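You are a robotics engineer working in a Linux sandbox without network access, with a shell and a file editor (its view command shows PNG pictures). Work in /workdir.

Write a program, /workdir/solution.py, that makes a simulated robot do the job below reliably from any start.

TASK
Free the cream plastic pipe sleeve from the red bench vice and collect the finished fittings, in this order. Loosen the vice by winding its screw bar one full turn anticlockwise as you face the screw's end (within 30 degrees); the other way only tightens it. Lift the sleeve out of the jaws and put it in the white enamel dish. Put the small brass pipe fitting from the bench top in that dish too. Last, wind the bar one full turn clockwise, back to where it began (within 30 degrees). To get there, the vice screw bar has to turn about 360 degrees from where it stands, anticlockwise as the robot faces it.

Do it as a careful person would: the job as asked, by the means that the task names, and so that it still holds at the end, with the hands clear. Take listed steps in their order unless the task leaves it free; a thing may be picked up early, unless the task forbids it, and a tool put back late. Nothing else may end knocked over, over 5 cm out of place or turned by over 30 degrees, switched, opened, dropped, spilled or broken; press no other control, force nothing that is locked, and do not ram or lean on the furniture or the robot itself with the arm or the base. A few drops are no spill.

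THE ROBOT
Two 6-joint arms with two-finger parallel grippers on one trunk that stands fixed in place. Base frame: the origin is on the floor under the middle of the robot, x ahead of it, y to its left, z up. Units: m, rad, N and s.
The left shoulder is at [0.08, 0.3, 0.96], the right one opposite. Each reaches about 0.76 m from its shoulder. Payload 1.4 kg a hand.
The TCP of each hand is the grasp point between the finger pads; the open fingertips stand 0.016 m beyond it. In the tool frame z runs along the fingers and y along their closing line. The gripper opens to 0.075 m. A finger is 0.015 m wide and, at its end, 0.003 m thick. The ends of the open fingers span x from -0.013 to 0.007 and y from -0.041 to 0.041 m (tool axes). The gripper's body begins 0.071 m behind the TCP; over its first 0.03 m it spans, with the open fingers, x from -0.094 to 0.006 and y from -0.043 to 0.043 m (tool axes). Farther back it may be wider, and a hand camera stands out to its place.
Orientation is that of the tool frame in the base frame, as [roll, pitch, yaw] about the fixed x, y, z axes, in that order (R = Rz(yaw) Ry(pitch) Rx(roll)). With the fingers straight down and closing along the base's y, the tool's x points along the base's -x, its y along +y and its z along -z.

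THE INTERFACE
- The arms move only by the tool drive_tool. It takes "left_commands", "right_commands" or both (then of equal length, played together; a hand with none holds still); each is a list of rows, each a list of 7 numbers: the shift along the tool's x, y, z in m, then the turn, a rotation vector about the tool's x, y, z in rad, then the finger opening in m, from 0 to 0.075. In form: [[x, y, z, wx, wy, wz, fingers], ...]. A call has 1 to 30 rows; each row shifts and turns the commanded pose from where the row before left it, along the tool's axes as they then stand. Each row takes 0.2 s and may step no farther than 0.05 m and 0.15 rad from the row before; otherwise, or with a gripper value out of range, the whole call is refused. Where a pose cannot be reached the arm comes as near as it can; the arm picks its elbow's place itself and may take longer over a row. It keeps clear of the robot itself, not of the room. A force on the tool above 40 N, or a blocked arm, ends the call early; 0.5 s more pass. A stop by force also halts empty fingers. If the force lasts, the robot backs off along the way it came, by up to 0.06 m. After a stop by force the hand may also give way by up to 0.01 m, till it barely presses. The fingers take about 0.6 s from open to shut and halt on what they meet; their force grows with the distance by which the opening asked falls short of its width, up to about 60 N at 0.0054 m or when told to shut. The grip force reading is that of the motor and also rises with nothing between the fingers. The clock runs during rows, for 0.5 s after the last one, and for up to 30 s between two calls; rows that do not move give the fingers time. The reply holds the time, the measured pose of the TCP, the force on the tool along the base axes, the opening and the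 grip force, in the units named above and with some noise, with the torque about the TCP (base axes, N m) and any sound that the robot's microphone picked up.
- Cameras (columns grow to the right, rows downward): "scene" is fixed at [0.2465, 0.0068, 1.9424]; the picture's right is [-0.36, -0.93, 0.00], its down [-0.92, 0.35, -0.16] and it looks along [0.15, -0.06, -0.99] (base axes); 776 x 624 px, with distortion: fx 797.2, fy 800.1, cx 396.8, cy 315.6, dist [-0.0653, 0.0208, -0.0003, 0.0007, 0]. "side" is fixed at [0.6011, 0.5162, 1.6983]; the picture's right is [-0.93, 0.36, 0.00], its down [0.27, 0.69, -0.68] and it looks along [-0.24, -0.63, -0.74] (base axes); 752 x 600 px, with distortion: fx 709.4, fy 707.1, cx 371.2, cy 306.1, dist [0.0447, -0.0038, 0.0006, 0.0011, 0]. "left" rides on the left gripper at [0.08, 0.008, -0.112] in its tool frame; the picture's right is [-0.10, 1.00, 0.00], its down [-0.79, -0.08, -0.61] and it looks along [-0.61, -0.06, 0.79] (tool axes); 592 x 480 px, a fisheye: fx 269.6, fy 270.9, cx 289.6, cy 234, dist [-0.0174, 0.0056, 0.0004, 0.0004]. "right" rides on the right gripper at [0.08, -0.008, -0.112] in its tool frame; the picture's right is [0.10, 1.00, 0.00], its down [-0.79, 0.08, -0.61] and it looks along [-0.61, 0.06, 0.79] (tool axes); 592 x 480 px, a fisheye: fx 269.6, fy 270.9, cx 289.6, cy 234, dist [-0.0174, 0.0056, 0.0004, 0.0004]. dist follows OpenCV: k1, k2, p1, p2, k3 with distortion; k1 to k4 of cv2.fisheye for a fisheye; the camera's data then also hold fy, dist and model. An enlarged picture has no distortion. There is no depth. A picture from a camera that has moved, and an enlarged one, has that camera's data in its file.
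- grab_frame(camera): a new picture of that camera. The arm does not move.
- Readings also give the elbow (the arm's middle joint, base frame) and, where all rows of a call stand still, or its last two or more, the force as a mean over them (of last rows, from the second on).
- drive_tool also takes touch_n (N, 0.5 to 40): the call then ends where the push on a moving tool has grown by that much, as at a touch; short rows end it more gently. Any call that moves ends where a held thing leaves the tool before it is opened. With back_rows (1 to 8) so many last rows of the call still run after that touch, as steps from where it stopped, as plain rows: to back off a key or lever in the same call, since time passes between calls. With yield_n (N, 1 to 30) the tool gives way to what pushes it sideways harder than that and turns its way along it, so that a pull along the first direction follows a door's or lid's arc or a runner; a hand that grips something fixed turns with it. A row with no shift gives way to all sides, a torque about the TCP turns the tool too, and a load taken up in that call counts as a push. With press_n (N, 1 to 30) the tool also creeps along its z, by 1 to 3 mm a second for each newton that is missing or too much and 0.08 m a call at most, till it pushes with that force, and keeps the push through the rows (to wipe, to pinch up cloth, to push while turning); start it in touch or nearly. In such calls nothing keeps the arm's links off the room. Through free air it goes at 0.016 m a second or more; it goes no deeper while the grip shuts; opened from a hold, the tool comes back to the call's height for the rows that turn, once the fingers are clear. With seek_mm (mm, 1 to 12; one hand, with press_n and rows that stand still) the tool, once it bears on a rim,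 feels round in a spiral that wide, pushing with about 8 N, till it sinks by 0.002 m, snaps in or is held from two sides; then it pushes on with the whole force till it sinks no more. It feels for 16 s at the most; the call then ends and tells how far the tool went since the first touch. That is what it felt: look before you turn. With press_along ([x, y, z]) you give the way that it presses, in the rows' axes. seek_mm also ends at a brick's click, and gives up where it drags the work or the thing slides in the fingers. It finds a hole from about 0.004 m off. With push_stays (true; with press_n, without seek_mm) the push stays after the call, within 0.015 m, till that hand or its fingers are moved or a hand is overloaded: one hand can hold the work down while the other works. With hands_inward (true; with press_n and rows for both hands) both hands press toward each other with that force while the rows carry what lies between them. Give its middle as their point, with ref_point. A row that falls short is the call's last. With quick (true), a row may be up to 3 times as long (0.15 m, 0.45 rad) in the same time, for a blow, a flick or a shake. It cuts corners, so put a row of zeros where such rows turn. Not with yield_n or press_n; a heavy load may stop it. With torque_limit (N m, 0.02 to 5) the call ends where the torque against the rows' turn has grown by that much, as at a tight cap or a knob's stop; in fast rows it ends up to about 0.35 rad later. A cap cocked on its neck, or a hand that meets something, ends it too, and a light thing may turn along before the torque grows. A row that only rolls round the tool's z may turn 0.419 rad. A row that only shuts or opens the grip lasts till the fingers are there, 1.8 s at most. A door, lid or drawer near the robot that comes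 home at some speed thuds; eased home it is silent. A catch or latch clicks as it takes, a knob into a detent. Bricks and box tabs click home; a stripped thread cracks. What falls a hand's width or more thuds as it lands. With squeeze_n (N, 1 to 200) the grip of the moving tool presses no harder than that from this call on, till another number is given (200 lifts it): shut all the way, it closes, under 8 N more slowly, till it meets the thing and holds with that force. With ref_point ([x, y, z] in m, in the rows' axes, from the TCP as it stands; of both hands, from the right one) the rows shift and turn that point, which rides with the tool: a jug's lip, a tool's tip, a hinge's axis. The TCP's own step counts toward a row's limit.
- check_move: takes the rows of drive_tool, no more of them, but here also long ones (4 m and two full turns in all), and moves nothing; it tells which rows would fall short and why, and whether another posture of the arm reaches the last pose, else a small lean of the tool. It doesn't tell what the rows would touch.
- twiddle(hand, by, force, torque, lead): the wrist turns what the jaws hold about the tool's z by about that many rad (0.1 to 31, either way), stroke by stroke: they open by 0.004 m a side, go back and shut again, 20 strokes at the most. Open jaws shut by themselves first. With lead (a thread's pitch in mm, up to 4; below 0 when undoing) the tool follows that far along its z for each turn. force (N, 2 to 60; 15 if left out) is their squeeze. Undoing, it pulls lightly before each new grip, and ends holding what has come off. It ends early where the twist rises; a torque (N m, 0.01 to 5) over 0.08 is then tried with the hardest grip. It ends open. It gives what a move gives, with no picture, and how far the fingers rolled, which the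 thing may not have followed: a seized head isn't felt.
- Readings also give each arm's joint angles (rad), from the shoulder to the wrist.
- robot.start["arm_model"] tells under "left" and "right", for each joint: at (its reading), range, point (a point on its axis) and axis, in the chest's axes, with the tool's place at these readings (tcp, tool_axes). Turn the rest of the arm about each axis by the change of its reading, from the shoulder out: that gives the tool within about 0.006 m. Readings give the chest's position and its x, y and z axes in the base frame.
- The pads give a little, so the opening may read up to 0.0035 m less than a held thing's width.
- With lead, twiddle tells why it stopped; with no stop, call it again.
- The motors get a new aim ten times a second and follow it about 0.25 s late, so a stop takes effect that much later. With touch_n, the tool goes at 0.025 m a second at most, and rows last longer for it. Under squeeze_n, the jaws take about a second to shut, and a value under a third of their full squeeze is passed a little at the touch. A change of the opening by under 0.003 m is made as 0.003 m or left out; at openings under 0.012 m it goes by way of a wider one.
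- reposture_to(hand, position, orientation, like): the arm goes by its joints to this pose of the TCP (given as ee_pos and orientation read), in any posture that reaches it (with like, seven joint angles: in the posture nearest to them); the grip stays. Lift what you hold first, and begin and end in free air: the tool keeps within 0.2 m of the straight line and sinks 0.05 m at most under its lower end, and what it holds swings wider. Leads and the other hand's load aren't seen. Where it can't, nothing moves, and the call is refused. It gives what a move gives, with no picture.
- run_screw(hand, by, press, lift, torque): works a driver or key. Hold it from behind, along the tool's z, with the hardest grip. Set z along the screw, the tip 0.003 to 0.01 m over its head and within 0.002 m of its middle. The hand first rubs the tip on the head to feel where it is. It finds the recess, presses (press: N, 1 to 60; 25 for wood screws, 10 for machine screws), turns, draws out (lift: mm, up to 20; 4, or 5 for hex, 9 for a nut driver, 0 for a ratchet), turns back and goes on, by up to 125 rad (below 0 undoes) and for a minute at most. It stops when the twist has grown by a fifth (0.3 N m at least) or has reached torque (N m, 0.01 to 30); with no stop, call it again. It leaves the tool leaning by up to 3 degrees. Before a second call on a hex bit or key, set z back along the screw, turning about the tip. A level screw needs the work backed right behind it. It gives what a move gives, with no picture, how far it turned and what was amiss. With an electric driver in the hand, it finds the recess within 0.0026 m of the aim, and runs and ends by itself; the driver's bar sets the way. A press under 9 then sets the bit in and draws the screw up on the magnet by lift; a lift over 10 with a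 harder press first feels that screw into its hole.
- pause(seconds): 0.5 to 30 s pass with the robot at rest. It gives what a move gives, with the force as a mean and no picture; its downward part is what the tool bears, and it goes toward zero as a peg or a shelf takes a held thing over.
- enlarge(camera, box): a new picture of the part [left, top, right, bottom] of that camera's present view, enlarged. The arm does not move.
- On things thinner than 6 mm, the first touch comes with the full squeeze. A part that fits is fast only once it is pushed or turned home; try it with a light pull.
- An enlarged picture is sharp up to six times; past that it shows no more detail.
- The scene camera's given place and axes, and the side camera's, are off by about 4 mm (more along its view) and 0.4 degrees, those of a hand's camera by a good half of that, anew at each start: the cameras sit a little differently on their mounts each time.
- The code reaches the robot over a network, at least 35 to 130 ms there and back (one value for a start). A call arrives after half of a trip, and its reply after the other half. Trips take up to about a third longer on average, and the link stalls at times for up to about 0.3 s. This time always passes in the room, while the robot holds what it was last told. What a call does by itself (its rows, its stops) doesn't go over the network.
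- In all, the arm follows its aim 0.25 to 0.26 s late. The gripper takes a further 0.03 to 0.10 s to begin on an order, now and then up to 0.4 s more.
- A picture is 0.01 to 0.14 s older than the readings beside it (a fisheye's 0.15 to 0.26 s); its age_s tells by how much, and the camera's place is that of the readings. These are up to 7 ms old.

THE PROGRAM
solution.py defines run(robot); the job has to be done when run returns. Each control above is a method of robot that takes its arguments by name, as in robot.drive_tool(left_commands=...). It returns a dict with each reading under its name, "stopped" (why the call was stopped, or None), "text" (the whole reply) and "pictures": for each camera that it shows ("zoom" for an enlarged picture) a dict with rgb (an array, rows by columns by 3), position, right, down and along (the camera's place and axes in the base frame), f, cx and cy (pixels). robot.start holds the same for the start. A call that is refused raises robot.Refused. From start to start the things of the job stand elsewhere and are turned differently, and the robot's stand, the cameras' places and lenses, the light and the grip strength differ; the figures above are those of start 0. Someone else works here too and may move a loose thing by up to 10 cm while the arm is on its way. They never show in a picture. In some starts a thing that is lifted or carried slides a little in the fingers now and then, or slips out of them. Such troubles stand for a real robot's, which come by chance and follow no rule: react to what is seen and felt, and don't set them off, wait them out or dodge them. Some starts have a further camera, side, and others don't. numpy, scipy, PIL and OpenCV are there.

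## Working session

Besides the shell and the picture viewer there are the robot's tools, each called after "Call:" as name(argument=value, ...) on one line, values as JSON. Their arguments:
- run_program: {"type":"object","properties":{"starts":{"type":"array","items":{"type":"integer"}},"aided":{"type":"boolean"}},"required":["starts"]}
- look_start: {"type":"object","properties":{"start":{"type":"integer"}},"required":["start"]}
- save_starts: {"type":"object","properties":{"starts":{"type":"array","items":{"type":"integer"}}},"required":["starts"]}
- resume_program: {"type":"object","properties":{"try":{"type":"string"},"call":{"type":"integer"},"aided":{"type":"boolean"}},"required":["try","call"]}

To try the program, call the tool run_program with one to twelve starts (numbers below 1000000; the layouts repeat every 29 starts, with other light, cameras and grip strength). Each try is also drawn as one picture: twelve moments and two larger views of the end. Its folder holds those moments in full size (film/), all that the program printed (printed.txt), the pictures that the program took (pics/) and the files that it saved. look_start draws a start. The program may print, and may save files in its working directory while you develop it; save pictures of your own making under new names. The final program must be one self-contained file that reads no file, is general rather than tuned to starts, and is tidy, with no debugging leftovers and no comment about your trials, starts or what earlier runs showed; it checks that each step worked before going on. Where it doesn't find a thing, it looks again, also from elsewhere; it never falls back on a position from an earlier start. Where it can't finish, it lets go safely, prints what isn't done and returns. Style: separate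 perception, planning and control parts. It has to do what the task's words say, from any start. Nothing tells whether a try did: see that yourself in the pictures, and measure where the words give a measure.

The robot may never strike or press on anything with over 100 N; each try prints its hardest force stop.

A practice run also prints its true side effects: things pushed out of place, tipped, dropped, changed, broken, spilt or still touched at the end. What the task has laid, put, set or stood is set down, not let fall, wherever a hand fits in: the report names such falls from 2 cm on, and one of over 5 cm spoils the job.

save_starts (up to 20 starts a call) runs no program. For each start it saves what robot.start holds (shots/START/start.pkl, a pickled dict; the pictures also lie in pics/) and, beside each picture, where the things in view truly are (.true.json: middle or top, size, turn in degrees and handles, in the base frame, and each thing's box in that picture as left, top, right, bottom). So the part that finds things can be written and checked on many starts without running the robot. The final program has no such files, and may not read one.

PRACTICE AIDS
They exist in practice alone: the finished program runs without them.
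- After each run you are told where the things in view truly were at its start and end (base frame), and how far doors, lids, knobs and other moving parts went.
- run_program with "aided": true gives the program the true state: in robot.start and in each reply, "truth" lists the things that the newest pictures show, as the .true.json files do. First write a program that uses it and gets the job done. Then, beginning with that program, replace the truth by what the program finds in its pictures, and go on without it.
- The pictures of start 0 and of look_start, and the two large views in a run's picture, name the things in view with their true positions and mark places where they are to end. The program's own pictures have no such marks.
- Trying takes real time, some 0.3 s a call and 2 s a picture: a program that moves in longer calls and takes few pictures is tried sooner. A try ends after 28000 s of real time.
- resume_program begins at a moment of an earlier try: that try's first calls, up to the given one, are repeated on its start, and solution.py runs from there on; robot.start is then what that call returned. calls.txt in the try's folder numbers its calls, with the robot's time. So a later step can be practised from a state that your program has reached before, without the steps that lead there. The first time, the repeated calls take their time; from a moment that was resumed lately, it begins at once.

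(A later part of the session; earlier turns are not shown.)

```bash
cd /workdir && cat src/d_plan.py
```

```text
# ======================================================================================
# Planning
# ======================================================================================

HOPELESS = 80       # a plan that costs more than this is not tried
STAND_OFF = 0.06    # length of the straight way to and from a grasp or a set-down
LENS = np.array([0.08, 0, -0.112])      # of the hand's camera, in the tool frame


def shortfall(value, wanted):
    """0 where the value is as wanted or more, 1 where it is zero, and more below that."""
    return np.maximum(1 - value / wanted, 0) ** 2


def strain(room):
    return 20 * shortfall(room, 0.08) + shortfall(room, 0.4)


def minimise(cost, low, high, crowd=200):
    """Random search that breeds from its best: the best parameters and their cost."""
    random = np.random.default_rng(0)
    low, high = np.array(low, float), np.array(high, float)
    pool = np.vstack([(low + high) / 2, random.uniform(low, high, (5 * crowd, len(low)))])
    costs = cost(pool)
    for spread in np.geomspace(0.2, 0.01, 14):
        best = np.argsort(costs)[:crowd // 8]
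        steps = random.normal(size=(crowd, len(low))) * random.random((crowd, len(low))) ** 2
        fresh = np.clip(pool[random.choice(best, crowd)] + 2 * spread * (high - low) * steps,
                        low, high)
        pool, costs = np.vstack([pool[best], fresh]), np.append(costs[best], cost(fresh))
    return pool[costs.argmin()], costs.min()


def attitude(heading, tilt, roll=0.0):
    """Tool axes with the fingers raised by tilt from straight down, toward this heading."""
    return turn(Z, heading) @ turn(Y, np.pi - tilt) @ turn(Z, roll)


def tool_balls(opening, load=None):
    """The gripper, padded the more the farther from the TCP, and a load in the tool frame."""
    balls = gripper_balls(opening)
    balls[:, 3] += 0.06 * length(balls[:, [0, 2]])
    return balls if load is None else np.vstack([balls, balls_of(load.skin(), 0)])


class Obstacles:
    """Everything that one arm has to keep clear of, save the kind of fitting that it is after."""
    SHELF_FRONT, SHELF_TOP, MAST_RADIUS = 0.19, 0.885, 0.07     # the robot's own trunk

    def __init__(self, bench, other_arm, after=None):
        self.bench = bench
        self.other_arm = other_arm[other_arm[:, 3] > 0.012]
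        self.vice = self.solid(bench.vice.castings() + bench.vice.steelwork())
        self.loose, self.dished = [], []
        for fitting in bench.fittings.values():
            if fitting.kind is not after:
                group = self.dished if bench.in_dish(fitting) else self.loose
                group.append(self.solid(fitting.parts()))
        self.clutter = cKDTree(np.reshape(bench.clutter, (-1, 3))[:, :2])

    @staticmethod
    def solid(parts):
        """A function that gives the distance of points from these convex parts."""
        planes = [np.unique(ConvexHull(part).equations.round(5), axis=0) for part in parts]
        low, high = np.vstack(parts).min(axis=0), np.vstack(parts).max(axis=0)

        def gaps(points):
            gap = length(points - np.clip(points, low, high))
            near = gap < 0.08
            close = points[near].T
            gap[near] = np.min([(p[:, :3] @ close + p[:, 3:]).max(axis=0) for p in planes], axis=0)
            return gap

        return gaps

    def crowding(self, balls):
        """For each row of balls, a cost that is about 10 where they touch something."""
        bench, points = self.bench, balls[..., :3]
        beyond, height = bench.vice.beyond_bench(points), points[..., 2] - bench.vice.bench_level

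        def least(gaps):
            return (gaps - balls[..., 3]).min(axis=-1)

        cost = 10 * shortfall(least(np.maximum(beyond, height)), 0.003)
        shelf = np.maximum(points[..., 0] - self.SHELF_FRONT, points[..., 2] - self.SHELF_TOP)
        handles = np.maximum(beyond - 0.025, height + 0.1)
        solids = [shelf, handles, length(points[..., :2]) - self.MAST_RADIUS, self.vice(points),
                  cKDTree(self.other_arm[:, :3]).query(points, distance_upper_bound=0.15)[0] - 0.07]
        solids += [gaps(points) for gaps in self.loose]
        if bench.dish is not None:
            solids.append(bench.dish.gaps(points))
        for gap in map(least, solids):
            cost += 8 * shortfall(gap, 0.004) + 2 * shortfall(gap, 0.015)
        for gaps in self.dished:
            cost += 2 * shortfall(least(gaps(points)), 0.008)
        for globe in bench.bulbs:
            gap = least(length(np.maximum(points - globe, [-np.inf, -np.inf, 0])))
            gap -= Bench.BULB_RADIUS
            cost += 20 * shortfall(gap, 0.012) + 4 * shortfall(gap, 0.04)
        across = self.clutter.query(points[..., :2], distance_upper_bound=0.08)[0]
        gap = least(np.maximum(across, height - Bench.CLUTTER_HEIGHT))
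        return cost + 5 * shortfall(np.maximum(gap, -0.01), 0.025)


@dataclass
class Crank:
    """The hand holds one end of the bar, pointing a fixed way, and takes it over the top."""
    vice: Vice
    pointing: np.ndarray

    RADIUS, DEPTH, BACK, OPENING, SQUEEZE = 0.057, -0.002, 0.038, 0.042, 14
    DIP = 14 * DEG      # how far below level a stroke may begin and end
    LAG = 5 * DEG       # by which the soft arm trails its aim

    def poses(self, angles, back=0.0):
        spokes = self.vice.spoke(angles)
        x = flattened(-spokes, self.pointing)
        z = np.broadcast_to(self.pointing, x.shape)
        return Pose(self.vice.slide.position + self.RADIUS * spokes + (self.DEPTH - back) * z,
                    np.stack([x, np.cross(z, x), z], axis=-1))

    def handy_end(self, goal):
        """The angle of that end of the bar which has the way over the top before it."""
        earliest = -np.sign(goal - self.vice.wound) * self.DIP
        return (self.vice.bar_angle - earliest) % np.pi + earliest

    def stroke(self, begin, goal):
        """The hand's way for up to half a turn toward the goal; it follows the screw in or out."""
        sweep = np.clip(goal - self.vice.wound, -np.pi, np.pi)
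        end = np.clip(begin + sweep + np.sign(sweep) * self.LAG, -self.DIP, np.pi + self.DIP)
        angles = np.linspace(begin, end, 200)
        travel = -Vice.PITCH * (angles - begin) / (2 * np.pi)
        return self.poses(angles).moved(np.outer(travel, self.vice.frame.axes[:, 0]))

    def angle_of(self, point):
        _, left, up = self.vice.frame.inward(point)
        return np.pi / 2 + np.arctan2(left, up)


def plan_crank(arm, obstacles, vice):
    """Point the fingers as nearly along the screw as the arm's joints allow."""
    angles = np.linspace(-Crank.DIP / 2, np.pi + Crank.DIP / 2, 13)
    plans = []
    for down in np.arange(0, 46, 3) * DEG:
        for aside in np.arange(-36, 37, 6) * DEG:
            crank = Crank(vice, vice.frame.axes @ turn(Z, aside) @ turn(Y, down) @ X)
            room = min(arm.solve(crank.poses(angles, back))[1].min() for back in (0, Crank.BACK))
            plans.append((strain(room) + (np.hypot(down, 1.5 * aside) / (20 * DEG)) ** 2, crank))
    cost, crank = min(plans, key=lambda plan: plan[0])
    joints, _ = arm.solve(crank.poses(angles, Crank.BACK))
    return cost + obstacles.crowding(arm.balls(joints, tool_balls(Crank.OPENING))).max(), crank


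@dataclass
class Visit:
    """A pose of the hand, and the direction in which it leaves that pose."""
    pose: Pose
    away: np.ndarray

    def back(self, distance):
        return self.pose.moved(distance * self.away)

    def cost(self, arm, obstacles, balls):
        costs = []
        for share in (0, 0.2, 0.5, 1):
            joints, room = arm.solve(self.back(share * STAND_OFF))
            padded = arm.balls(joints, balls) + [0, 0, 0, 0.012 * share]
            costs.append(strain(room) + obstacles.crowding(padded))
        flatness = (1 + self.pose.axes[..., 2, 2]) ** 2
        lens = self.pose.position + self.pose.axes @ LENS
        grazing = np.minimum(shortfall(lens[..., 2] - obstacles.bench.vice.bench_level, 0.05), 3)
        return np.max(costs, axis=0) + 0.2 * np.mean(costs, axis=0) + 4 * flatness + 4 * grazing


@dataclass
class Grasp:
    visit: Visit
    width: float
    opening: float
    load: Fitting       # in the tool frame


def plan_grasp(arm, obstacles, fitting, by_ends):
    """Take the fitting across its body, or by its ends."""
    kind = fitting.kind
    width = kind.span if by_ends else 2 * kind.radius
    opening = width + 0.026
    bearing = np.arctan2(*(fitting.centre - arm.base)[1::-1])

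    def visits(choices):
        heading, tilt, roll, slant, depth, off_middle = choices.T
        axes = attitude(bearing + heading, tilt, roll)
        x, y, z = np.moveaxis(axes, -1, 0)
        held = fitting.centre + np.outer(off_middle, fitting.axis)
        return Visit(Pose(held + 0.001 * x - depth[:, None] * z, axes),
                     flattened(Z - slant[:, None] * z, y))

    def cost(choices):
        visit = visits(choices)
        closing = visit.pose.axes[..., 1]
        along = np.clip(np.abs(closing @ fitting.axis), 0, 1)
        skew = np.arccos(along) if by_ends else np.arcsin(along)
        return (visit.cost(arm, obstacles, tool_balls(opening)) + 1.5 * by_ends
                + (skew / (8 * DEG)) ** 2 + (closing[:, 2] / 0.25) ** 2
                + ((choices[:, 4] + 0.002) / 0.008) ** 2 + (choices[:, 5] / 0.006) ** 2)

    aside = 0 if by_ends else 0.35 * kind.span
    choice, best = minimise(cost, [-1.6, 0, -2.4, 0.2, -0.006, -aside],
                            [1.6, 1.5, 2.4, 1.5, 0.009, aside])
    visit = visits(choice[None])
    pose = visit.pose[0]
    axis = Y if by_ends else flattened(fitting.axis @ pose.axes, Y)
    load = Fitting(kind, pose.inward(fitting.centre), axis)
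    return best, Grasp(Visit(pose, visit.away[0]), width, opening, load)


def plan_drag(arm, obstacles, fitting):
    """Lay the shut fingers over the fitting, with their tips as far beyond it as may be."""
    bearing = np.arctan2(*(fitting.centre - arm.base)[1::-1])
    top = fitting.centre + fitting.kind.radius * Z

    def visits(choices):
        heading, tilt, roll, beyond = choices.T
        axes = attitude(bearing + heading, tilt, roll)
        ahead = flattened(axes[..., 2], Z)
        return Visit(Pose(top + 0.006 * Z + beyond[:, None] * ahead, axes), unit(Z - ahead))

    def cost(choices):
        return (visits(choices).cost(arm, obstacles, tool_balls(0.0))
                + 10 * shortfall(choices[:, 3], 0.02))

    choice, best = minimise(cost, [-0.8, 1.05, -2.2, -0.005], [0.8, 1.2, 2.2, 0.02])
    visit = visits(choice[None])
    return best, Visit(visit.pose[0], visit.away[0])


def plan_set_down(arm, obstacles, grasp, floor, reach, dislike):
    """Set the load down within reach of this point of a floor; dislike rates the places."""
    load = grasp.load
    balls = tool_balls(grasp.width + 0.012, load)
    bearing = np.arctan2(*(floor - arm.base)[1::-1])

    def visits(choices):
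        heading, tilt, roll, slant = choices[:, :4].T
        axes = attitude(bearing + heading, tilt, roll)
        height = ((load.centre - load.skin()) @ axes[:, 2].T).max(axis=0)
        centres = floor + choices[:, 4:] + np.outer(height, Z)
        away = unit(Z - slant[:, None] * axes[..., 2])
        return Visit(Pose(centres - axes @ load.centre, axes), away), centres

    def cost(choices):
        visit, centres = visits(choices)
        fall = centres[:, 2] - floor[2] - load.kind.radius
        return visit.cost(arm, obstacles, balls) + dislike(centres) + (fall / 0.008) ** 2

    choice, best = minimise(cost, [-1.2, 0, -2.2, 0, -reach, -reach, 0.003],
                            [1.2, 1.5, 2.2, 1, reach, reach, 0.018])
    visit, centres = visits(choice[None])
    pose = visit.pose[0]
    return best, Visit(pose, visit.away[0]), Fitting(load.kind, centres[0], pose.axes @ load.axis)


def plan_into_dish(arm, obstacles, grasp, next_arm):
    """A fitting goes beyond the middle as seen from the arm, if any, that brings the next."""
    floor = obstacles.bench.dish.foot + Dish.FLOOR_HEIGHT * Z
    favourite, leeway = floor, 0.025
    if next_arm is not None:
        favourite, leeway = floor + 0.02 * flattened(floor - next_arm.base, Z), 0.008
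    return plan_set_down(arm, obstacles, grasp, floor, 0.03,
                         lambda centres: (length((centres - favourite)[:, :2]) / leeway) ** 2)


def plan_onto_bench(arm, obstacles, grasp, next_arm):
    """Set the load down on a free part of the bench top, from where the next arm can take it."""
    bench = obstacles.bench
    shunned = [bench.dish.foot, bench.middle_of(bench.vice), *bench.bulbs]

    def dislike(centres):
        return ((length((centres - next_arm.base)[:, :2]) / 0.5) ** 6
                + 20 * shortfall(-bench.vice.beyond_bench(centres), 0.08)
                + sum(30 * shortfall(length((centres - place)[:, :2]), 0.2) for place in shunned))

    return plan_set_down(arm, obstacles, grasp, bench.vice.frame.outward([0.2, 0.3, Vice.FOOT]),
                         0.25, dislike)


def plan_route(arm, obstacles, start, goal, opening, load=None):
    """A curve in the joints that keeps clear of things; a load stays low and over the bench."""
    ends = np.array([arm.solve(pose)[0] for pose in (start, goal)])
    balls, vice = tool_balls(opening, load), obstacles.bench.vice

    def curves(bulges, count):
        t = (1 - np.cos(np.linspace(0, np.pi, count)))[:, None] / 2
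        early, late = (np.pad(half, [(0, 0), (0, 2)])[:, None] for half in np.hsplit(bulges, 2))
        return (1 - t) * ends[0] + t * ends[1] + 4 * t * (1 - t) * ((1 - t) * early + t * late)

    def cost(bulges):
        joints = curves(bulges, 20)
        shape, rows = joints.shape[:2], joints.reshape(-1, 6)
        tool = arm.chain(rows)[0].position
        from_ends = np.minimum(length(tool - start.position), length(tool - goal.position))
        padded = arm.balls(rows, balls)
        padded[..., 3] += np.minimum(0.4 * from_ends, 0.02)[:, None]
        trouble = obstacles.crowding(padded) + 20 * shortfall(arm.room(rows), 0.05)
        if load is not None:
            trouble += (10 * np.maximum(tool[:, 2] - vice.bench_level, 0)
                        + 40 * np.maximum(vice.beyond_bench(tool) + 0.05, 0))
        return (trouble.reshape(shape).mean(axis=1)
                + 0.3 * length(np.diff(joints, axis=1)).sum(axis=1)
                + 2 * length(np.diff(tool.reshape(*shape, 3), axis=1)).sum(axis=1))

    bounds = np.tile([0.6, 0.9, 0.9, 0.9], 2)
    bulge, _ = minimise(cost, -bounds, bounds, crowd=32)
    return arm.chain(np.clip(curves(bulge[None], 2000)[0], arm.low, arm.high))[0]


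def plan_rest(arm, vice, eye):
    """A pose high by the shoulder in which the arm hides little of the bench from this eye."""
    headings = np.arange(-40, 41, 10) * DEG
    poses = Pose(arm.base + turn(Z, headings) @ [0.2, 0, 0.18], attitude(headings, 1.0))
    points = arm.balls(arm.solve(poses)[0], gripper_balls(0.05))[..., :3]
    shadows = eye + (points - eye) * (vice.bench_level - eye[2]) / (points[..., 2:] - eye[2])
    cover = shortfall(vice.beyond_bench(shadows).min(axis=1), 0.04)
    return poses[np.argmin(cover + np.abs(headings))]


def plan_lookout(arm, obstacles, point):
    """A pose well clear of things, from which the hand's camera sees a point past the fingers."""
    bearing = np.arctan2(*(point - arm.base)[1::-1])

    def poses(choices):
        heading, tilt, out, up = choices.T
        return Pose(arm.base + np.outer(out, turn(Z, bearing) @ X) + np.outer(up, Z),
                    attitude(bearing + heading, tilt))

    def cost(choices):
        pose = poses(choices)
        joints, room = arm.solve(pose)
        sight = point - pose.position - pose.axes @ LENS
        askance = length(unit(sight) - pose.axes @ unit(Z - 0.35 * X))
        padded = arm.balls(joints, tool_balls(0.075)) + [0, 0, 0, 0.06]
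        return (strain(room) + obstacles.crowding(padded) + (askance / 0.3) ** 2
                + ((length(sight) - 0.28) / 0.15) ** 2)

    choice, _ = minimise(cost, [-0.5, 0, 0.15, 0.15], [0.5, 1.5, 0.5, 0.35], crowd=64)
    return poses(choice[None])[0]
```

```bash
cd /workdir && cat src/e_control.py src/f_job.py
```

```text
# ======================================================================================
# Control
# ======================================================================================

class Slip(Setback):
    """The fingers have closed further on what they held."""


class Hand:
    """Drives one arm to poses on the map."""
    BRISK, STEADY, GENTLE = 0.03, 0.02, 0.008   # longest shift in a row
    LONGEST_TURN, WIDEST = 0.11, 0.075
    SAG = 0.012                                 # by which a rising hand stays under its aim

    def __init__(self, robot, side):
        self.robot, self.side, self.arm = robot, side, Arm(robot.start, side)
        self.reading, self.width = self.readings(robot.start)
        self.command, self.opening = self.reading, min(self.width, self.WIDEST)
        self.load = None            # the fitting in the fingers, in the tool frame
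        self.least_width = 0.0      # fingers closer than this have lost what they held

    def readings(self, reply):
        axes = Rotation.from_euler("xyz", reply[f"{self.side}_orientation"]).as_matrix()
        return Pose(np.array(reply[f"{self.side}_ee_pos"]), axes), reply[f"{self.side}_width"]

    @property
    def pose(self):
        return self.arm.on_map(self.reading)

    @property
    def aim(self):
        return self.arm.on_map(self.command)

    def balls(self):
        balls = gripper_balls(self.width)
        if self.load is not None:
            balls = np.vstack([balls, [*self.load.centre, 0.6 * self.load.kind.span]])
        return self.arm.balls(self.arm.solve(self.pose[None])[0], balls)[0]

    def rows_to(self, command):
        """The step from the last commanded pose to this one, in parts if it is too long."""
        motion, begin = self.command.motion_to(command), self.command
        parts = int(max(length(motion[:3]) / 0.045, length(motion[3:]) / 0.145)) + 1
        for part in range(1, parts + 1):
            command = begin.after(motion * part / parts)
            step = self.command.motion_to(command).reshape(2, 3) @ self.command.axes
            self.command = command
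            yield [*step.ravel().tolist(), float(self.opening)]

    def send(self, commands, **options):
        pending = (row for command in commands for row in self.rows_to(command))
        while rows := list(islice(pending, 30)):
            reply = self.robot.drive_tool(**{f"{self.side}_commands": rows}, **options)
            self.reading, self.width = self.readings(reply)
            self.command = self.command_after(reply)
            self.check_grip()
            if reply["stopped"]:
                raise (Slip if "left the tool" in reply["stopped"] else Setback)(reply["stopped"])

    def command_after(self, reply):
        """The robot takes back the part of a command that was stopped or fell short."""
        if reply["stopped"]:
            return self.reading
        short = re.findall(r"short by ([\d.]+) m and ([\d.]+) rad", reply["text"]) or [(0, 0)]
        miss = self.command.motion_to(self.reading).reshape(2, 3)
        taken_back = unit(miss) * np.minimum(length(miss), np.array(short[-1], float))[:, None]
        return self.command.after(taken_back.ravel())

    def paced(self, path, pace):
        """One pose for each row, out of a dense row of poses, easing in and out."""
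        turns = rotation_vector(path.axes[1:] @ np.swapaxes(path.axes[:-1], 1, 2))
        run = np.cumsum(np.maximum(length(np.diff(path.position, axis=0)) / pace,
                                   length(turns) / self.LONGEST_TURN))
        strides = np.array([0.3, 0.6, *np.ones(max(int(run[-1]) - 1, 0)), 0.6, 0.35, 0.15])
        marks = np.searchsorted(run, np.cumsum(strides)[:-1] / strides.sum() * run[-1])
        return [path[mark] for mark in (*marks, -1)]

    def follow(self, path, pace):
        """Go along a dense row of poses, and on after a slip if the thing is still held."""
        path = self.arm.readings_for(path)
        for _ in range(6):
            try:
                return self.send(self.paced(path, pace))
            except Slip:
                apart = (length(path.position - self.reading.position)
                         + 0.1 * length(rotation_vector(path.axes @ self.reading.axes.T)))
                path = path[apart[:-1].argmin():]
        raise Setback("it keeps slipping")

    def move_by(self, motion, pace=GENTLE):
        self.follow(self.aim.after(np.outer(np.linspace(0, 1, 300), motion)), pace)

    def shift_by(self, shift):
        self.move_by(np.append(shift, np.zeros(3)))

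    def lift_off(self, shift):
        """Take up the soft joints' slack first, so that the hand does not scrape along."""
        self.shift_by((self.pose.position[2] - self.aim.position[2] + self.SAG) * Z)
        self.shift_by(shift)

    def reach(self, goal, tolerance=0.002):
        """Go straight to the goal, then make up for what the soft joints leave wanting."""
        self.move_by(self.pose.motion_to(goal))
        for _ in range(3):
            miss = self.pose.motion_to(goal)
            if length(miss[:3]) < tolerance:
                return
            self.move_by(miss * min(0.8, 0.005 / length(miss[:3])))
        if length(goal.position - self.pose.position) > 0.015:
            self.move_by(self.aim.motion_to(self.pose))
            raise Setback(f"the {self.side} hand is held up")

    def open_to(self, opening):
        self.opening, self.load, self.least_width = min(opening, self.WIDEST), None, 0.0
        self.send([self.command])

    def grip(self, force, least_width):
        self.opening, self.least_width = 0.0, least_width
        self.send([self.command], squeeze_n=force)

    def check_grip(self):
        if self.width < self.least_width:
            self.load, self.least_width = None, 0.0
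            raise Setback("it is not in the fingers")


# ======================================================================================
# Job
# ======================================================================================

class Job:
    ATTEMPTS = 8
    ANGLE_TOLERANCE = 14 * DEG

    def __init__(self, robot):
        self.hands = {side: Hand(robot, side) for side in ("right", "left")}
        self.eyes = Eyes(robot, self.hands)
        self.overhead = np.array(robot.start["pictures"]["scene"]["position"])
        self.bar_touched = False
        self.doubted_places = []

    @property
    def bench(self):
        return self.eyes.bench

    def other(self, hand):
        return next(other for other in self.hands.values() if other is not hand)

    def nearest_hand(self, point):
        return min(self.hands.values(), key=lambda hand: length(hand.arm.base - point))

    def obstacles(self, hand, after=None):
        return Obstacles(self.bench, self.other(hand).balls(), after)

    def travel(self, hand, goal):
        route = plan_route(hand.arm, self.obstacles(hand), hand.aim, goal, hand.width, hand.load)
        hand.follow(route, Hand.BRISK if hand.load is None else Hand.STEADY)

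    def rest_hands(self):
        for hand in self.hands.values():
            rest = plan_rest(hand.arm, self.bench.vice, self.overhead)
            if length(rest.position - hand.pose.position) > 0.06:
                self.travel(hand, rest)

    def get_ready(self):
        """Map what the hands leave in view, take them away, map it all, and place the hands."""
        if not self.eyes.find_vice():
            for hand in self.hands.values():
                hand.shift_by(0.08 * flattened(hand.arm.base - hand.pose.position, Z))
            if not self.eyes.find_vice():
                raise Setback("the vice is not seen")
        self.eyes.look_over([SLEEVE, NIPPLE])
        self.rest_hands()
        self.eyes.find_vice()
        self.eyes.look_over([SLEEVE, NIPPLE])
        for hand in self.hands.values():
            self.look_out(hand, self.bench.vice.frame.outward([0.13, 0.06, 0]))
            self.eyes.place_hand(hand, self.bench.dish or self.bench.vice)
            self.rest_hands()

    def look_out(self, hand, point):
        self.travel(hand, plan_lookout(hand.arm, self.obstacles(hand), point))

    def search_for(self, kinds):
        """Look with the hands out of the way, and then from each hand over the bench."""
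        self.rest_hands()
        self.eyes.look_over([SLEEVE, NIPPLE])
        for hand, across in zip(self.hands.values(), (0.1, 0.4)):
            if not self.eyes.mapped(kinds):
                self.look_out(hand, self.bench.vice.frame.outward([0.22, across, Vice.FOOT]))
                for camera in (*self.eyes.fixed, hand.side):
                    self.eyes.survey(camera, kinds)
                self.rest_hands()
        if not self.eyes.mapped(kinds):
            missing = [kind.name for kind in kinds if kind not in self.bench.fittings]
            raise Setback(f"the {(missing or ['dish'])[0]} is not seen")

    def wind(self, goal):
        """Wind the screw, stroke by stroke, till it is seen to stand at this turn."""
        vice = self.bench.vice
        self.rest_hands()
        _, crank, hand = min(((*plan_crank(hand.arm, self.obstacles(hand), vice), hand)
                              for hand in self.hands.values()), key=lambda plan: plan[0])
        for _ in range(self.ATTEMPTS):
            try:
                hand.open_to(Crank.OPENING)
                self.make_stroke(hand, crank, goal)
                self.sight_bar(hand)
                if abs(goal - vice.wound) < self.ANGLE_TOLERANCE:
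                    return
            except Setback as setback:
                print(f"Winding: {setback}.")
        raise Setback(f"the bar stands at {vice.wound / DEG:.0f} degrees")

    def sight_bar(self, hand):
        """Place the hand by the vice and read the bar, from farther back if need be."""
        vice = self.bench.vice
        for _ in range(3):
            view = self.eyes.place_hand(hand, vice)
            error, clarity = read_bar(view, vice, np.pi / 2) if view else (0, 0)
            if clarity > 0.55:
                if self.bar_touched:
                    vice.wound += error
                else:
                    vice.first_angle += error
                return
            hand.shift_by(0.01 * Z - 0.015 * hand.pose.axes[:, 2])
        raise Setback("the screw bar is not seen")

    def make_stroke(self, hand, crank, goal):
        vice = self.bench.vice
        expected = crank.handy_end(goal)
        end_of_bar = expected - vice.bar_angle
        self.travel(hand, crank.poses(expected, 1.2 * Crank.BACK))
        self.sight_bar(hand)
        begin = vice.bar_angle + end_of_bar
        if abs(goal - vice.wound) < self.ANGLE_TOLERANCE or abs(begin - expected) > 15 * DEG:
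            return
        hand.reach(crank.poses(begin, 0.7 * Crank.BACK), 0.004)
        self.bar_touched = True
        try:
            hand.reach(crank.poses(begin))
            hand.grip(Crank.SQUEEZE, Vice.BAR_RADIUS)
            if hand.width > 4 * Vice.BAR_RADIUS:
                raise Setback("the fingers have met something other than the bar")
            hand.follow(crank.stroke(begin, goal), Hand.GENTLE)
        finally:
            vice.wound += crank.angle_of(hand.pose.position) - begin
            hand.open_to(Crank.OPENING)
            hand.shift_by(-Crank.BACK * crank.pointing)

    def collect(self, kinds):
        """Bring the fittings to the dish, anew after any mishap, till they are seen to lie there."""
        for attempt in range(self.ATTEMPTS + 1):
            self.search_for(kinds)
            outside = [fitting for fitting in map(self.bench.fittings.get, kinds)
                       if not self.bench.in_dish(fitting)]
            if not outside:
                return
            if attempt < self.ATTEMPTS:
                self.carry(outside[0])
        raise Setback(f"the {outside[0].kind.name} has not reached the dish")

    def carry(self, fitting):
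        plans = self.carrying_plans(fitting)
        if not plans:
            return self.drag_nearer(fitting)
        _, hand, grasp, direct = min(plans, key=lambda plan: plan[0])
        try:
            self.pick(hand, grasp, fitting)
            if direct:
                self.put_in_dish(hand, grasp)
            else:
                self.put_on_bench(hand, grasp, self.other(hand))
        except Setback as setback:
            print(f"Collecting the {fitting.kind.name}: {setback}.")
            self.let_go(hand, grasp)
            hand.arm.forget(0.5)

    def carrying_plans(self, fitting):
        """Each a cost, a hand, its grasp, and whether it goes to the dish or hands the thing on."""
        plans = []
        for hand in self.hands.values():
            obstacles = self.obstacles(hand, fitting.kind)
            for by_ends in (False,) if fitting.kind.hollow else (False, True):
                cost, grasp = plan_grasp(hand.arm, obstacles, fitting, by_ends)
                if cost < HOPELESS:
                    plans.append((cost + self.way_into_dish(hand, grasp)[0], hand, grasp, True))
                    if hand is not self.nearest_hand(self.bench.dish.foot):
                        plans.append((cost + HOPELESS / 2, hand, grasp, False))
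        return plans

    def way_into_dish(self, hand, grasp):
        kind, nipple, next_arm = grasp.load.kind, self.bench.fittings.get(NIPPLE), None
        if kind is SLEEVE and nipple is not None:
            next_arm = self.nearest_hand(nipple.centre).arm
        return plan_into_dish(hand.arm, self.obstacles(hand, kind), grasp, next_arm)

    def approach(self, hand, visit, fitting):
        """If the hand's camera has missed the fitting here before, it is steered by the dish."""
        doubted = any(length(fitting.centre - place) < 0.005 for place in self.doubted_places)
        landmark = self.bench.dish if doubted else fitting
        if fitting.centre[2] > self.bench.vice.frame.position[2]:
            landmark = self.bench.vice
        self.travel(hand, visit.back(STAND_OFF))
        for goal, tolerance in ((visit.back(0.5 * STAND_OFF), 0.008), (visit.pose, 0.002)):
            if not self.eyes.place_hand(hand, landmark) and not doubted:
                self.doubted_places.append(fitting.centre)
                raise Setback("it is not seen where it was")
            hand.reach(goal, tolerance)

    def drag_nearer(self, fitting):
        """Roll or slide a fitting that cannot be grasped toward the arm, under the shut fingers."""
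        hand = self.nearest_hand(fitting.centre)
        cost, visit = plan_drag(hand.arm, self.obstacles(hand, fitting.kind), fitting)
        if cost > HOPELESS:
            raise Setback(f"neither hand can take the {fitting.kind.name}")
        overlap = (visit.pose.outward(0.014 * Z) - fitting.centre) * (X + Y)
        try:
            hand.open_to(0.0)
            self.approach(hand, visit, fitting)
            hand.shift_by(-0.008 * Z)
            hand.shift_by(-2 * overlap)
        except Setback as setback:
            print(f"Drawing the {fitting.kind.name} nearer: {setback}.")
        hand.lift_off(0.03 * Z)

    def pick(self, hand, grasp, fitting):
        kind = fitting.kind
        hand.open_to(grasp.opening)
        self.approach(hand, grasp.visit, fitting)
        del self.bench.fittings[kind]
        self.eyes.left_at.pop(kind, None)
        hand.grip(kind.squeeze, kind.body_radius)
        hand.load = grasp.load
        hand.lift_off(STAND_OFF * grasp.visit.away)

    def put_in_dish(self, hand, grasp):
        """Before the hand goes down, one camera or another has to see that the dish is there."""
        for _ in range(3):
            cost, visit, fitting = self.way_into_dish(hand, grasp)
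            if cost > HOPELESS:
                raise Setback("the dish is out of reach")
            self.travel(hand, visit.back(STAND_OFF))
            if not self.eyes.place_hand(hand, self.bench.dish):
                if self.eyes.dish_has_moved(hand):
                    continue
                self.eyes.place_hand(hand, self.bench.dish)
            return self.set_down(hand, visit, fitting)
        raise Setback("the dish is not seen where it was")

    def put_on_bench(self, hand, grasp, next_hand):
        _, visit, fitting = plan_onto_bench(hand.arm, self.obstacles(hand), grasp, next_hand.arm)
        self.travel(hand, visit.back(STAND_OFF))
        self.set_down(hand, visit, fitting)

    def set_down(self, hand, visit, fitting):
        hand.reach(visit.back(0.3 * STAND_OFF), 0.008)
        with suppress(Setback):     # so near the end, a stop means that it has touched down
            hand.reach(visit.pose, 0.003)
        hand.open_to(hand.width + 0.014)
        self.bench.fittings[fitting.kind] = fitting
        self.eyes.left_at[fitting.kind] = fitting.centre
        hand.lift_off(STAND_OFF * visit.away)

    def let_go(self, hand, grasp):
        """Draw back from a mishap, and lay down on the bench what is still held."""
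        for _ in range(3):
            with suppress(Setback):
                if hand.load is None:
                    hand.open_to(grasp.opening)
                hand.lift_off(0.02 * Z)
                if hand.load is not None:
                    self.put_on_bench(hand, grasp, hand)
                return
        raise Setback(f"the {hand.side} hand does not get free")


def run(robot):
    job = Job(robot)
    steps = [("find the vice", job.get_ready),
             ("loosen the vice", lambda: job.wind(2 * np.pi)),
             ("put the sleeve in the dish", lambda: job.collect([SLEEVE])),
             ("put the brass fitting in the dish", lambda: job.collect([SLEEVE, NIPPLE])),
             ("wind the bar back", lambda: job.wind(0.0)),
             ("take the hands clear", job.rest_hands)]
    for number, (_, step) in enumerate(steps):
        try:
            step()
        except (Setback, robot.Refused) as trouble:
            print(f"Not done: {', '.join(name for name, _ in steps[number:])} ({trouble}).")
            if job.bench is not None:
                with suppress(Setback, robot.Refused):
                    job.rest_hands()
            return
```

View /workdir/runs/020_start5/film.png

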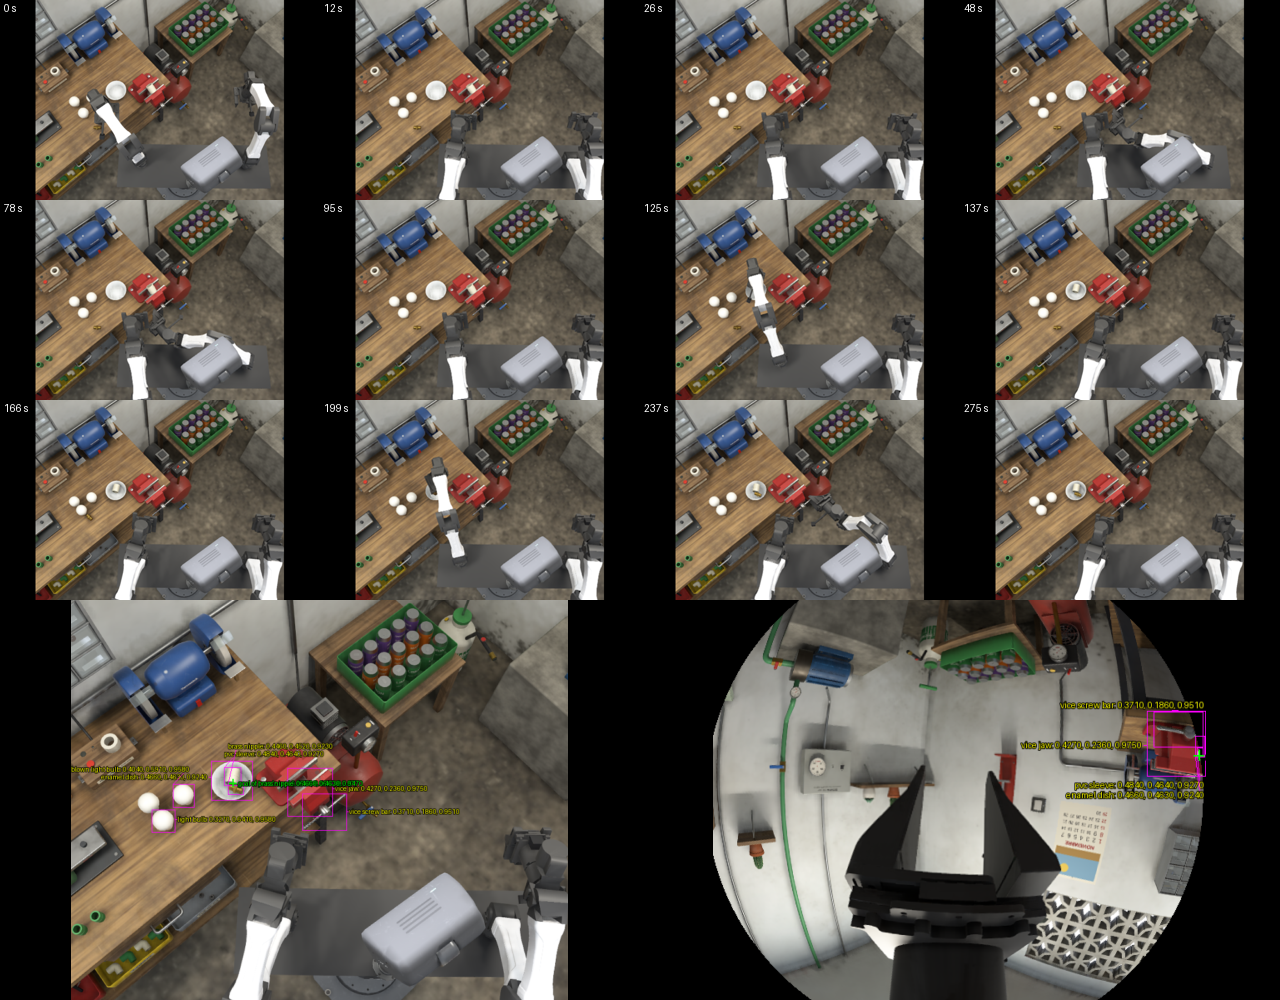

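```bash
cd /workdir && cat src/z_debug.py | head -120; grep -nE '#(7[3-9]|8[0-5]) ' runs/020_start5/log.txt | cut -c1-220; sed -n 72,88p runs/020_start5/calls.txt | cut -c1-200
```

```text
# ---- development hook ----
import time as _t, pickle as _pk, traceback as _tb
np.set_printoptions(precision=1,suppress=True,linewidth=200)
_L=open('log.txt','w'); _S={'clock':0,'T':{},'n':0,'job':None,'k':0}
def _log(*a): print('%5.1f #%d'%(_S['clock'],_S['n']),*a,file=_L,flush=True)
def _truth(r):
    for t in r.get('truth') or []: _S['T'][t['name']]=t
def _tv(name):
    T=_S['T']
    if name not in T or 'b' not in _S: return None
    return 1000*(np.array(T[name]['centre'])-_S['b'])@_S['V']
_NOSIDE=False
class _R:
    def __init__(s,r):
        s._r=r; s.start={**r.start,'pictures':{k:v for k,v in r.start['pictures'].items() if k!='side' or int(r.start['left_ee_pos'][0]*1e4)%2}}; s.Refused=r.Refused; _truth(r.start); T=_S['T']
        if 'pvc sleeve' in T:
            b=np.array(T['vice screw bar']['centre']); _S['b']=b; _S['V']=turn(Z,np.arctan2(*(T['pvc sleeve']['centre']-b)[1::-1]))
    def __getattr__(s,n):
        def f(**k):
            _S['n']+=1; r=getattr(s._r,n)(**k); _S['clock']=r.get('clock',_S['clock']); _truth(r); _S['r']=r
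            if n=='drive_tool':
                x=[l[:260] for l in r['text'].split('\n') if not l.startswith(('left_','right_','chest','clock')) and 'allow a turn' not in l and l.strip()]
                if x: _log('TEXT',x)
            return r
        return f
def _wrap(o,name,after=None,before=None):
    f=o[name] if isinstance(o,dict) else getattr(o,name)
    def g(*a,**k):
        if before: before(*a,**k)
        r=f(*a,**k)
        if after: after(r,*a,**k)
        return r
    o.__setitem__(name,g) if isinstance(o,dict) else setattr(o,name,g)
def _vf(p): return 1000*_S['job'].bench.vice.frame.inward(p)
def _sent(r,h,c,**k):
    m=h.command.motion_to(h.reading); _log('   send',h.side[0],len(c),'at',_vf(h.pose.position) if _S['job'].bench else '','err',m[:3]*1000,m[3:]/DEG,'f',np.array(_S['r'][h.side+'_ft_force']),'w %.4f'%h.width)
_wrap(Hand,'send',_sent)
_wrap(Hand,'reach',lambda r,h,g,*a:_log('  reach miss',h.pose.motion_to(g)*[1e3,1e3,1e3,57,57,57]))
def _fit(f,view,image,parts,screens,prior,search):
    _S['fit']=f; _S.setdefault('ms',[]).append('%.2f'%f.match)
    if view.fisheye or view.focal[0]>1300:
        
        if not hasattr(view,'im'): view.im=view.rgb[:,:,::-1].copy(); view.im[view.hidden>0]//=2
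        im=view.im
        for ps,sc,c in ((parts,screens,(255,128,0)),([f.carry(p) for p in parts],[f.carry(p) for p in screens],(0,255,0))):
            for p in Outline(view,ps,sc).pixels: cv2.circle(im,tuple(map(int,np.round(p))),1,c,-1)
        cv2.putText(im,'%d'%_S['n'],(5,im.shape[0]-10),0,.8,(0,255,255),2); cv2.imwrite('fit%03d.jpg'%_S['n'],im)
_wrap(globals(),'fit_outline',_fit)
def _viewed(v,e,cam,box=None):
    b=e.bench
    if b: _pk.dump(dict(cam=cam,zoom=box is not None,png=cv2.imencode('.png',v.rgb)[1],focal=v.focal,centre=v.centre,dist=v.dist,fisheye=v.fisheye,pose=(v.pose.position,v.pose.axes),hidden=cv2.imencode('.png',v.hidden)[1],vice=(b.vice.frame.position,b.vice.frame.axes,b.vice.first_angle,b.vice.wound),dish=None if b.dish is None else b.dish.foot,fit={k.name:(f.centre,f.axis) for k,f in b.fittings.items()},T=dict(_S['T']),b=_S.get('b'),V=_S.get('V'),lm=_S.pop('lm',None),tool=(e.hands[cam].pose.position,e.hands[cam].pose.axes) if cam in e.hands else None),open('view%03d.pkl'%_S['n'],'wb'))
_wrap(Eyes,'view',_viewed)
def _nm(l): return l.kind.name if isinstance(l,Fitting) else type(l).__name__
_wrap(Eyes,'place_hand',lambda r,e,h,l,*a:_log(' PLACE' if r else ' NOPLACE',h.side,_nm(l),'/'.join(_S['ms']),_S['fit'].motion*[1e3,1e3,1e3,57,57,57],'err',h.reading.motion_to(h.pose)*[1e3,1e3,1e3,57,57,57]),lambda e,h,l,*a:_S.update(lm=_nm(l),ms=[]))
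_wrap(globals(),'read_bar',lambda r,v,vice,*d:_log(' BAR thought %.1f read %.1f clarity %.2f true %.1f'%(vice.bar_angle/DEG,(vice.bar_angle+r[0])/DEG,r[1],_S['T'].get('vice screw bar',{}).get('now',np.nan)-2160)))
def _surv(r,e,cam,*a):
    b=e.bench; A=b.vice.frame.axes
    _log('SURVEY',cam,'dish',b.dish and _vf(b.dish.foot+.018*Z),_tv('enamel dish'),*[x for k,n in ((SLEEVE,'pvc sleeve'),(NIPPLE,'brass nipple')) for x in ('|',k.name,*((_vf(b.fittings[k].centre),b.fittings[k].axis@A) if k in b.fittings else ['NONE']),_tv(n),_S['T'].get(n,{}).get('tilt'))],'bulbs',len(b.bulbs),'clutter',len(b.clutter))
_wrap(Eyes,'survey',_surv)
_wrap(Eyes,'find_vice',lambda r,e:_log('VICE',r,e.bench and e.bench.vice.frame.position*1e3,e.bench and (e.bench.vice.frame.position-_S.get('b',np.nan))*1e3))
def _tl(p): return 'tilt %d incl %d'%(np.degrees(np.arccos(np.clip(-p.axes[2,2],-1,1))),np.degrees(np.arcsin(p.axes[2,1])))
_wrap(globals(),'plan_grasp',lambda r,arm,o,f,e:_log(' grasp','LR'[int(arm.base[1]<0)],e,'%.1f'%r[0],_tl(r[1].visit.pose),r[1].load.centre*1e3))
for _n in ('plan_into_dish','plan_onto_bench'): _wrap(globals(),_n,lambda r,arm,*a,_n=_n:_log(' ',_n,'LR'[int(arm.base[1]<0)],'%.1f'%r[0],_tl(r[1].pose),_vf(r[2].centre),r[2].axis))
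_wrap(globals(),'plan_drag',lambda r,arm,o,f:_log(' drag','%.1f'%r[0],_tl(r[1].pose),r[1].pose.inward(f.centre)*1e3))
_wrap(globals(),'plan_crank',lambda r,arm,o,v:_log(' crank','LR'[int(arm.base[1]<0)],'%.1f'%r[0],100*r[1].pointing@v.frame.axes))
for _n in ('wind','collect','pick','put_in_dish','put_on_bench','let_go','make_stroke','search_for','drag_nearer'): _wrap(Job,_n,None,lambda j,*a,_n=_n:_log('==',_n,getattr(a[0],'side',getattr(a[0],'name',''))))
_wrap(Job,'__init__',None,lambda j,r:_S.update(job=j))
_wrap(Setback,'__init__',None,lambda s,m:_log('SETBACK',m))
_run=run
def run(robot):
    t=_t.process_time()
    try: _run(_R(robot))
    except Exception: _log('CRASH',_tb.format_exc()); raise
    _log('END cpu %.0f'%(_t.process_time()-t))
87:135.8 #73 SURVEY scene dish [253.1 143.4 -28. ] [254.6 144.6 -27. ] | sleeve [264.9 133.9 -20.2] [-0.6  0.8  0. ] [268.7 134.8 -24. ] 90 | brass fitting [148.8 361.7 -32.9] [ 0.7  0.7 -0. ] [149.7 364.1 -32. ] 0 bulbs
88:135.8 #73  grasp R False 2130.2 tilt 85 incl 85 [ 5.   1.1 21.6]
89:135.8 #73  grasp R True 3063.1 tilt 85 incl 84 [-1. -0.  9.]
90:135.8 #73  grasp L False 2.6 tilt 43 incl 0 [-1.5  0.   9.5]
91:135.8 #73   plan_into_dish L 6.3 tilt 19 incl 18 [238.3 171.9 -17.6] [ 0.8  0.1 -0.6]
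92:135.8 #73  grasp L True 4.1 tilt 0 incl 0 [-1.   0.   6.5]
93:135.8 #73   plan_into_dish L 3.8 tilt 23 incl 7 [237.  161.  -20.1] [0.  1.  0.1]
94:135.8 #73 == pick left
95:144.7 #74    send l 1 at [-44.3 138.2 139.2] err [-0.8 -0.4 -0.3] [ 0.1  0.2 -0.1] f [0.7 0.4 2.2] w 0.0663
96:153.1 #76    send l 33 at [145.4 359.8  33.2] err [-2.  -3.1 -0.4] [ 0.   0.1 -0.7] f [-1.8 -3.4 -2.2] w 0.0663
97:153.1 #77  NOPLACE left brass fitting 0.00/0.00 [0. 0. 0. 0. 0. 0.] err [ 5.9 11.1  7.5  0.5 -1.9  3.1]
98:153.1 #77 SETBACK it is not seen where it was
99:153.1 #77 == let_go left
100:154.0 #78    send l 1 at [145.4 359.8  33.2] err [-2.  -3.1 -0.4] [ 0.   0.1 -0.7] f [-1.8 -3.4 -1.7] w 0.0663
101:155.6 #79    send l 5 at [147.1 360.1  44.4] err [-1.  -1.7 -0.8] [ 0.1  0.1 -0.5] f [-0.6 -3.6 -1.8] w 0.0663
102:157.4 #80    send l 6 at [147.6 360.3  65.2] err [-0.7 -1.1 -0. ] [ 0.2 -0.  -0.3] f [-1.1 -3.1 -1.6] w 0.0663
103:157.4 #80 == search_for 
104:165.8 #82    send l 33 at [-44.  139.2 140. ] err [-1.3  0.5  0.5] [-0.1  0.1  0.2] f [0.4 2.7 3.3] w 0.0663
105:165.8 #85 SURVEY scene dish [253.1 143.4 -28. ] [254.6 144.6 -27. ] | sleeve [264.9 133.9 -20.2] [-0.6  0.8  0. ] [268.7 134.8 -24. ] 90 | brass fitting [228.8 360.9 -32.9] [ 1.   0.1 -0. ] [229.9 362.7 -32. ] 88 bul
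106:165.8 #85  grasp R False 7555.3 tilt 80 incl 49 [-2.6  4.2 22.2]
107:165.8 #85  grasp R True 9036.1 tilt 80 incl 50 [-1. -0.  9.]
108:165.8 #85  grasp L False 5.2 tilt 47 incl 0 [-3.1 -0.1 11.3]
109:165.8 #85   plan_into_dish L 6.4 tilt 33 incl 27 [228.4 160.5 -17.1] [ 0.6  0.7 -0.4]
110:165.8 #85  grasp L True 82.0 tilt 48 incl 0 [-1. -0.  9.]
111:165.8 #85 == pick left
72 137.4 s enlarge
73 138.0 s enlarge
74 144.7 s drive_tool
75 151.9 s drive_tool
76 153.1 s drive_tool
77 153.2 s grab_frame
78 154.0 s drive_tool
79 155.6 s drive_tool
80 157.4 s drive_tool
81 164.6 s drive_tool
82 165.8 s drive_tool
83 165.9 s grab_frame
84 166.1 s enlarge
85 166.7 s enlarge
86 172.7 s drive_tool
87 176.8 s drive_tool
88 176.9 s grab_frame
```

```bash
cd /workdir && python3 - <<'E'
import cv2, numpy as np
d='runs/020_start5/'
a=cv2.imread(d+'fit073.jpg'); b=cv2.imread(d+'fit085.jpg'); c=cv2.imread(d+'fit077.jpg'); e=cv2.imread(d+'fit088.jpg')
print(a.shape,b.shape,c.shape)
def crop(a):
    h,w=a.shape[:2]
    return cv2.resize(a[int(h*.38):int(h*.75), int(w*.08):int(w*.45)],(592,480))
cv2.imwrite('v/b5.png', np.vstack([np.hstack([crop(a),crop(b)]), np.hstack([cv2.resize(c,(592,480)),cv2.resize(e,(592,480))])]))
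E
```

```text
(628, 776, 3) (628, 776, 3) (480, 592, 3)
```

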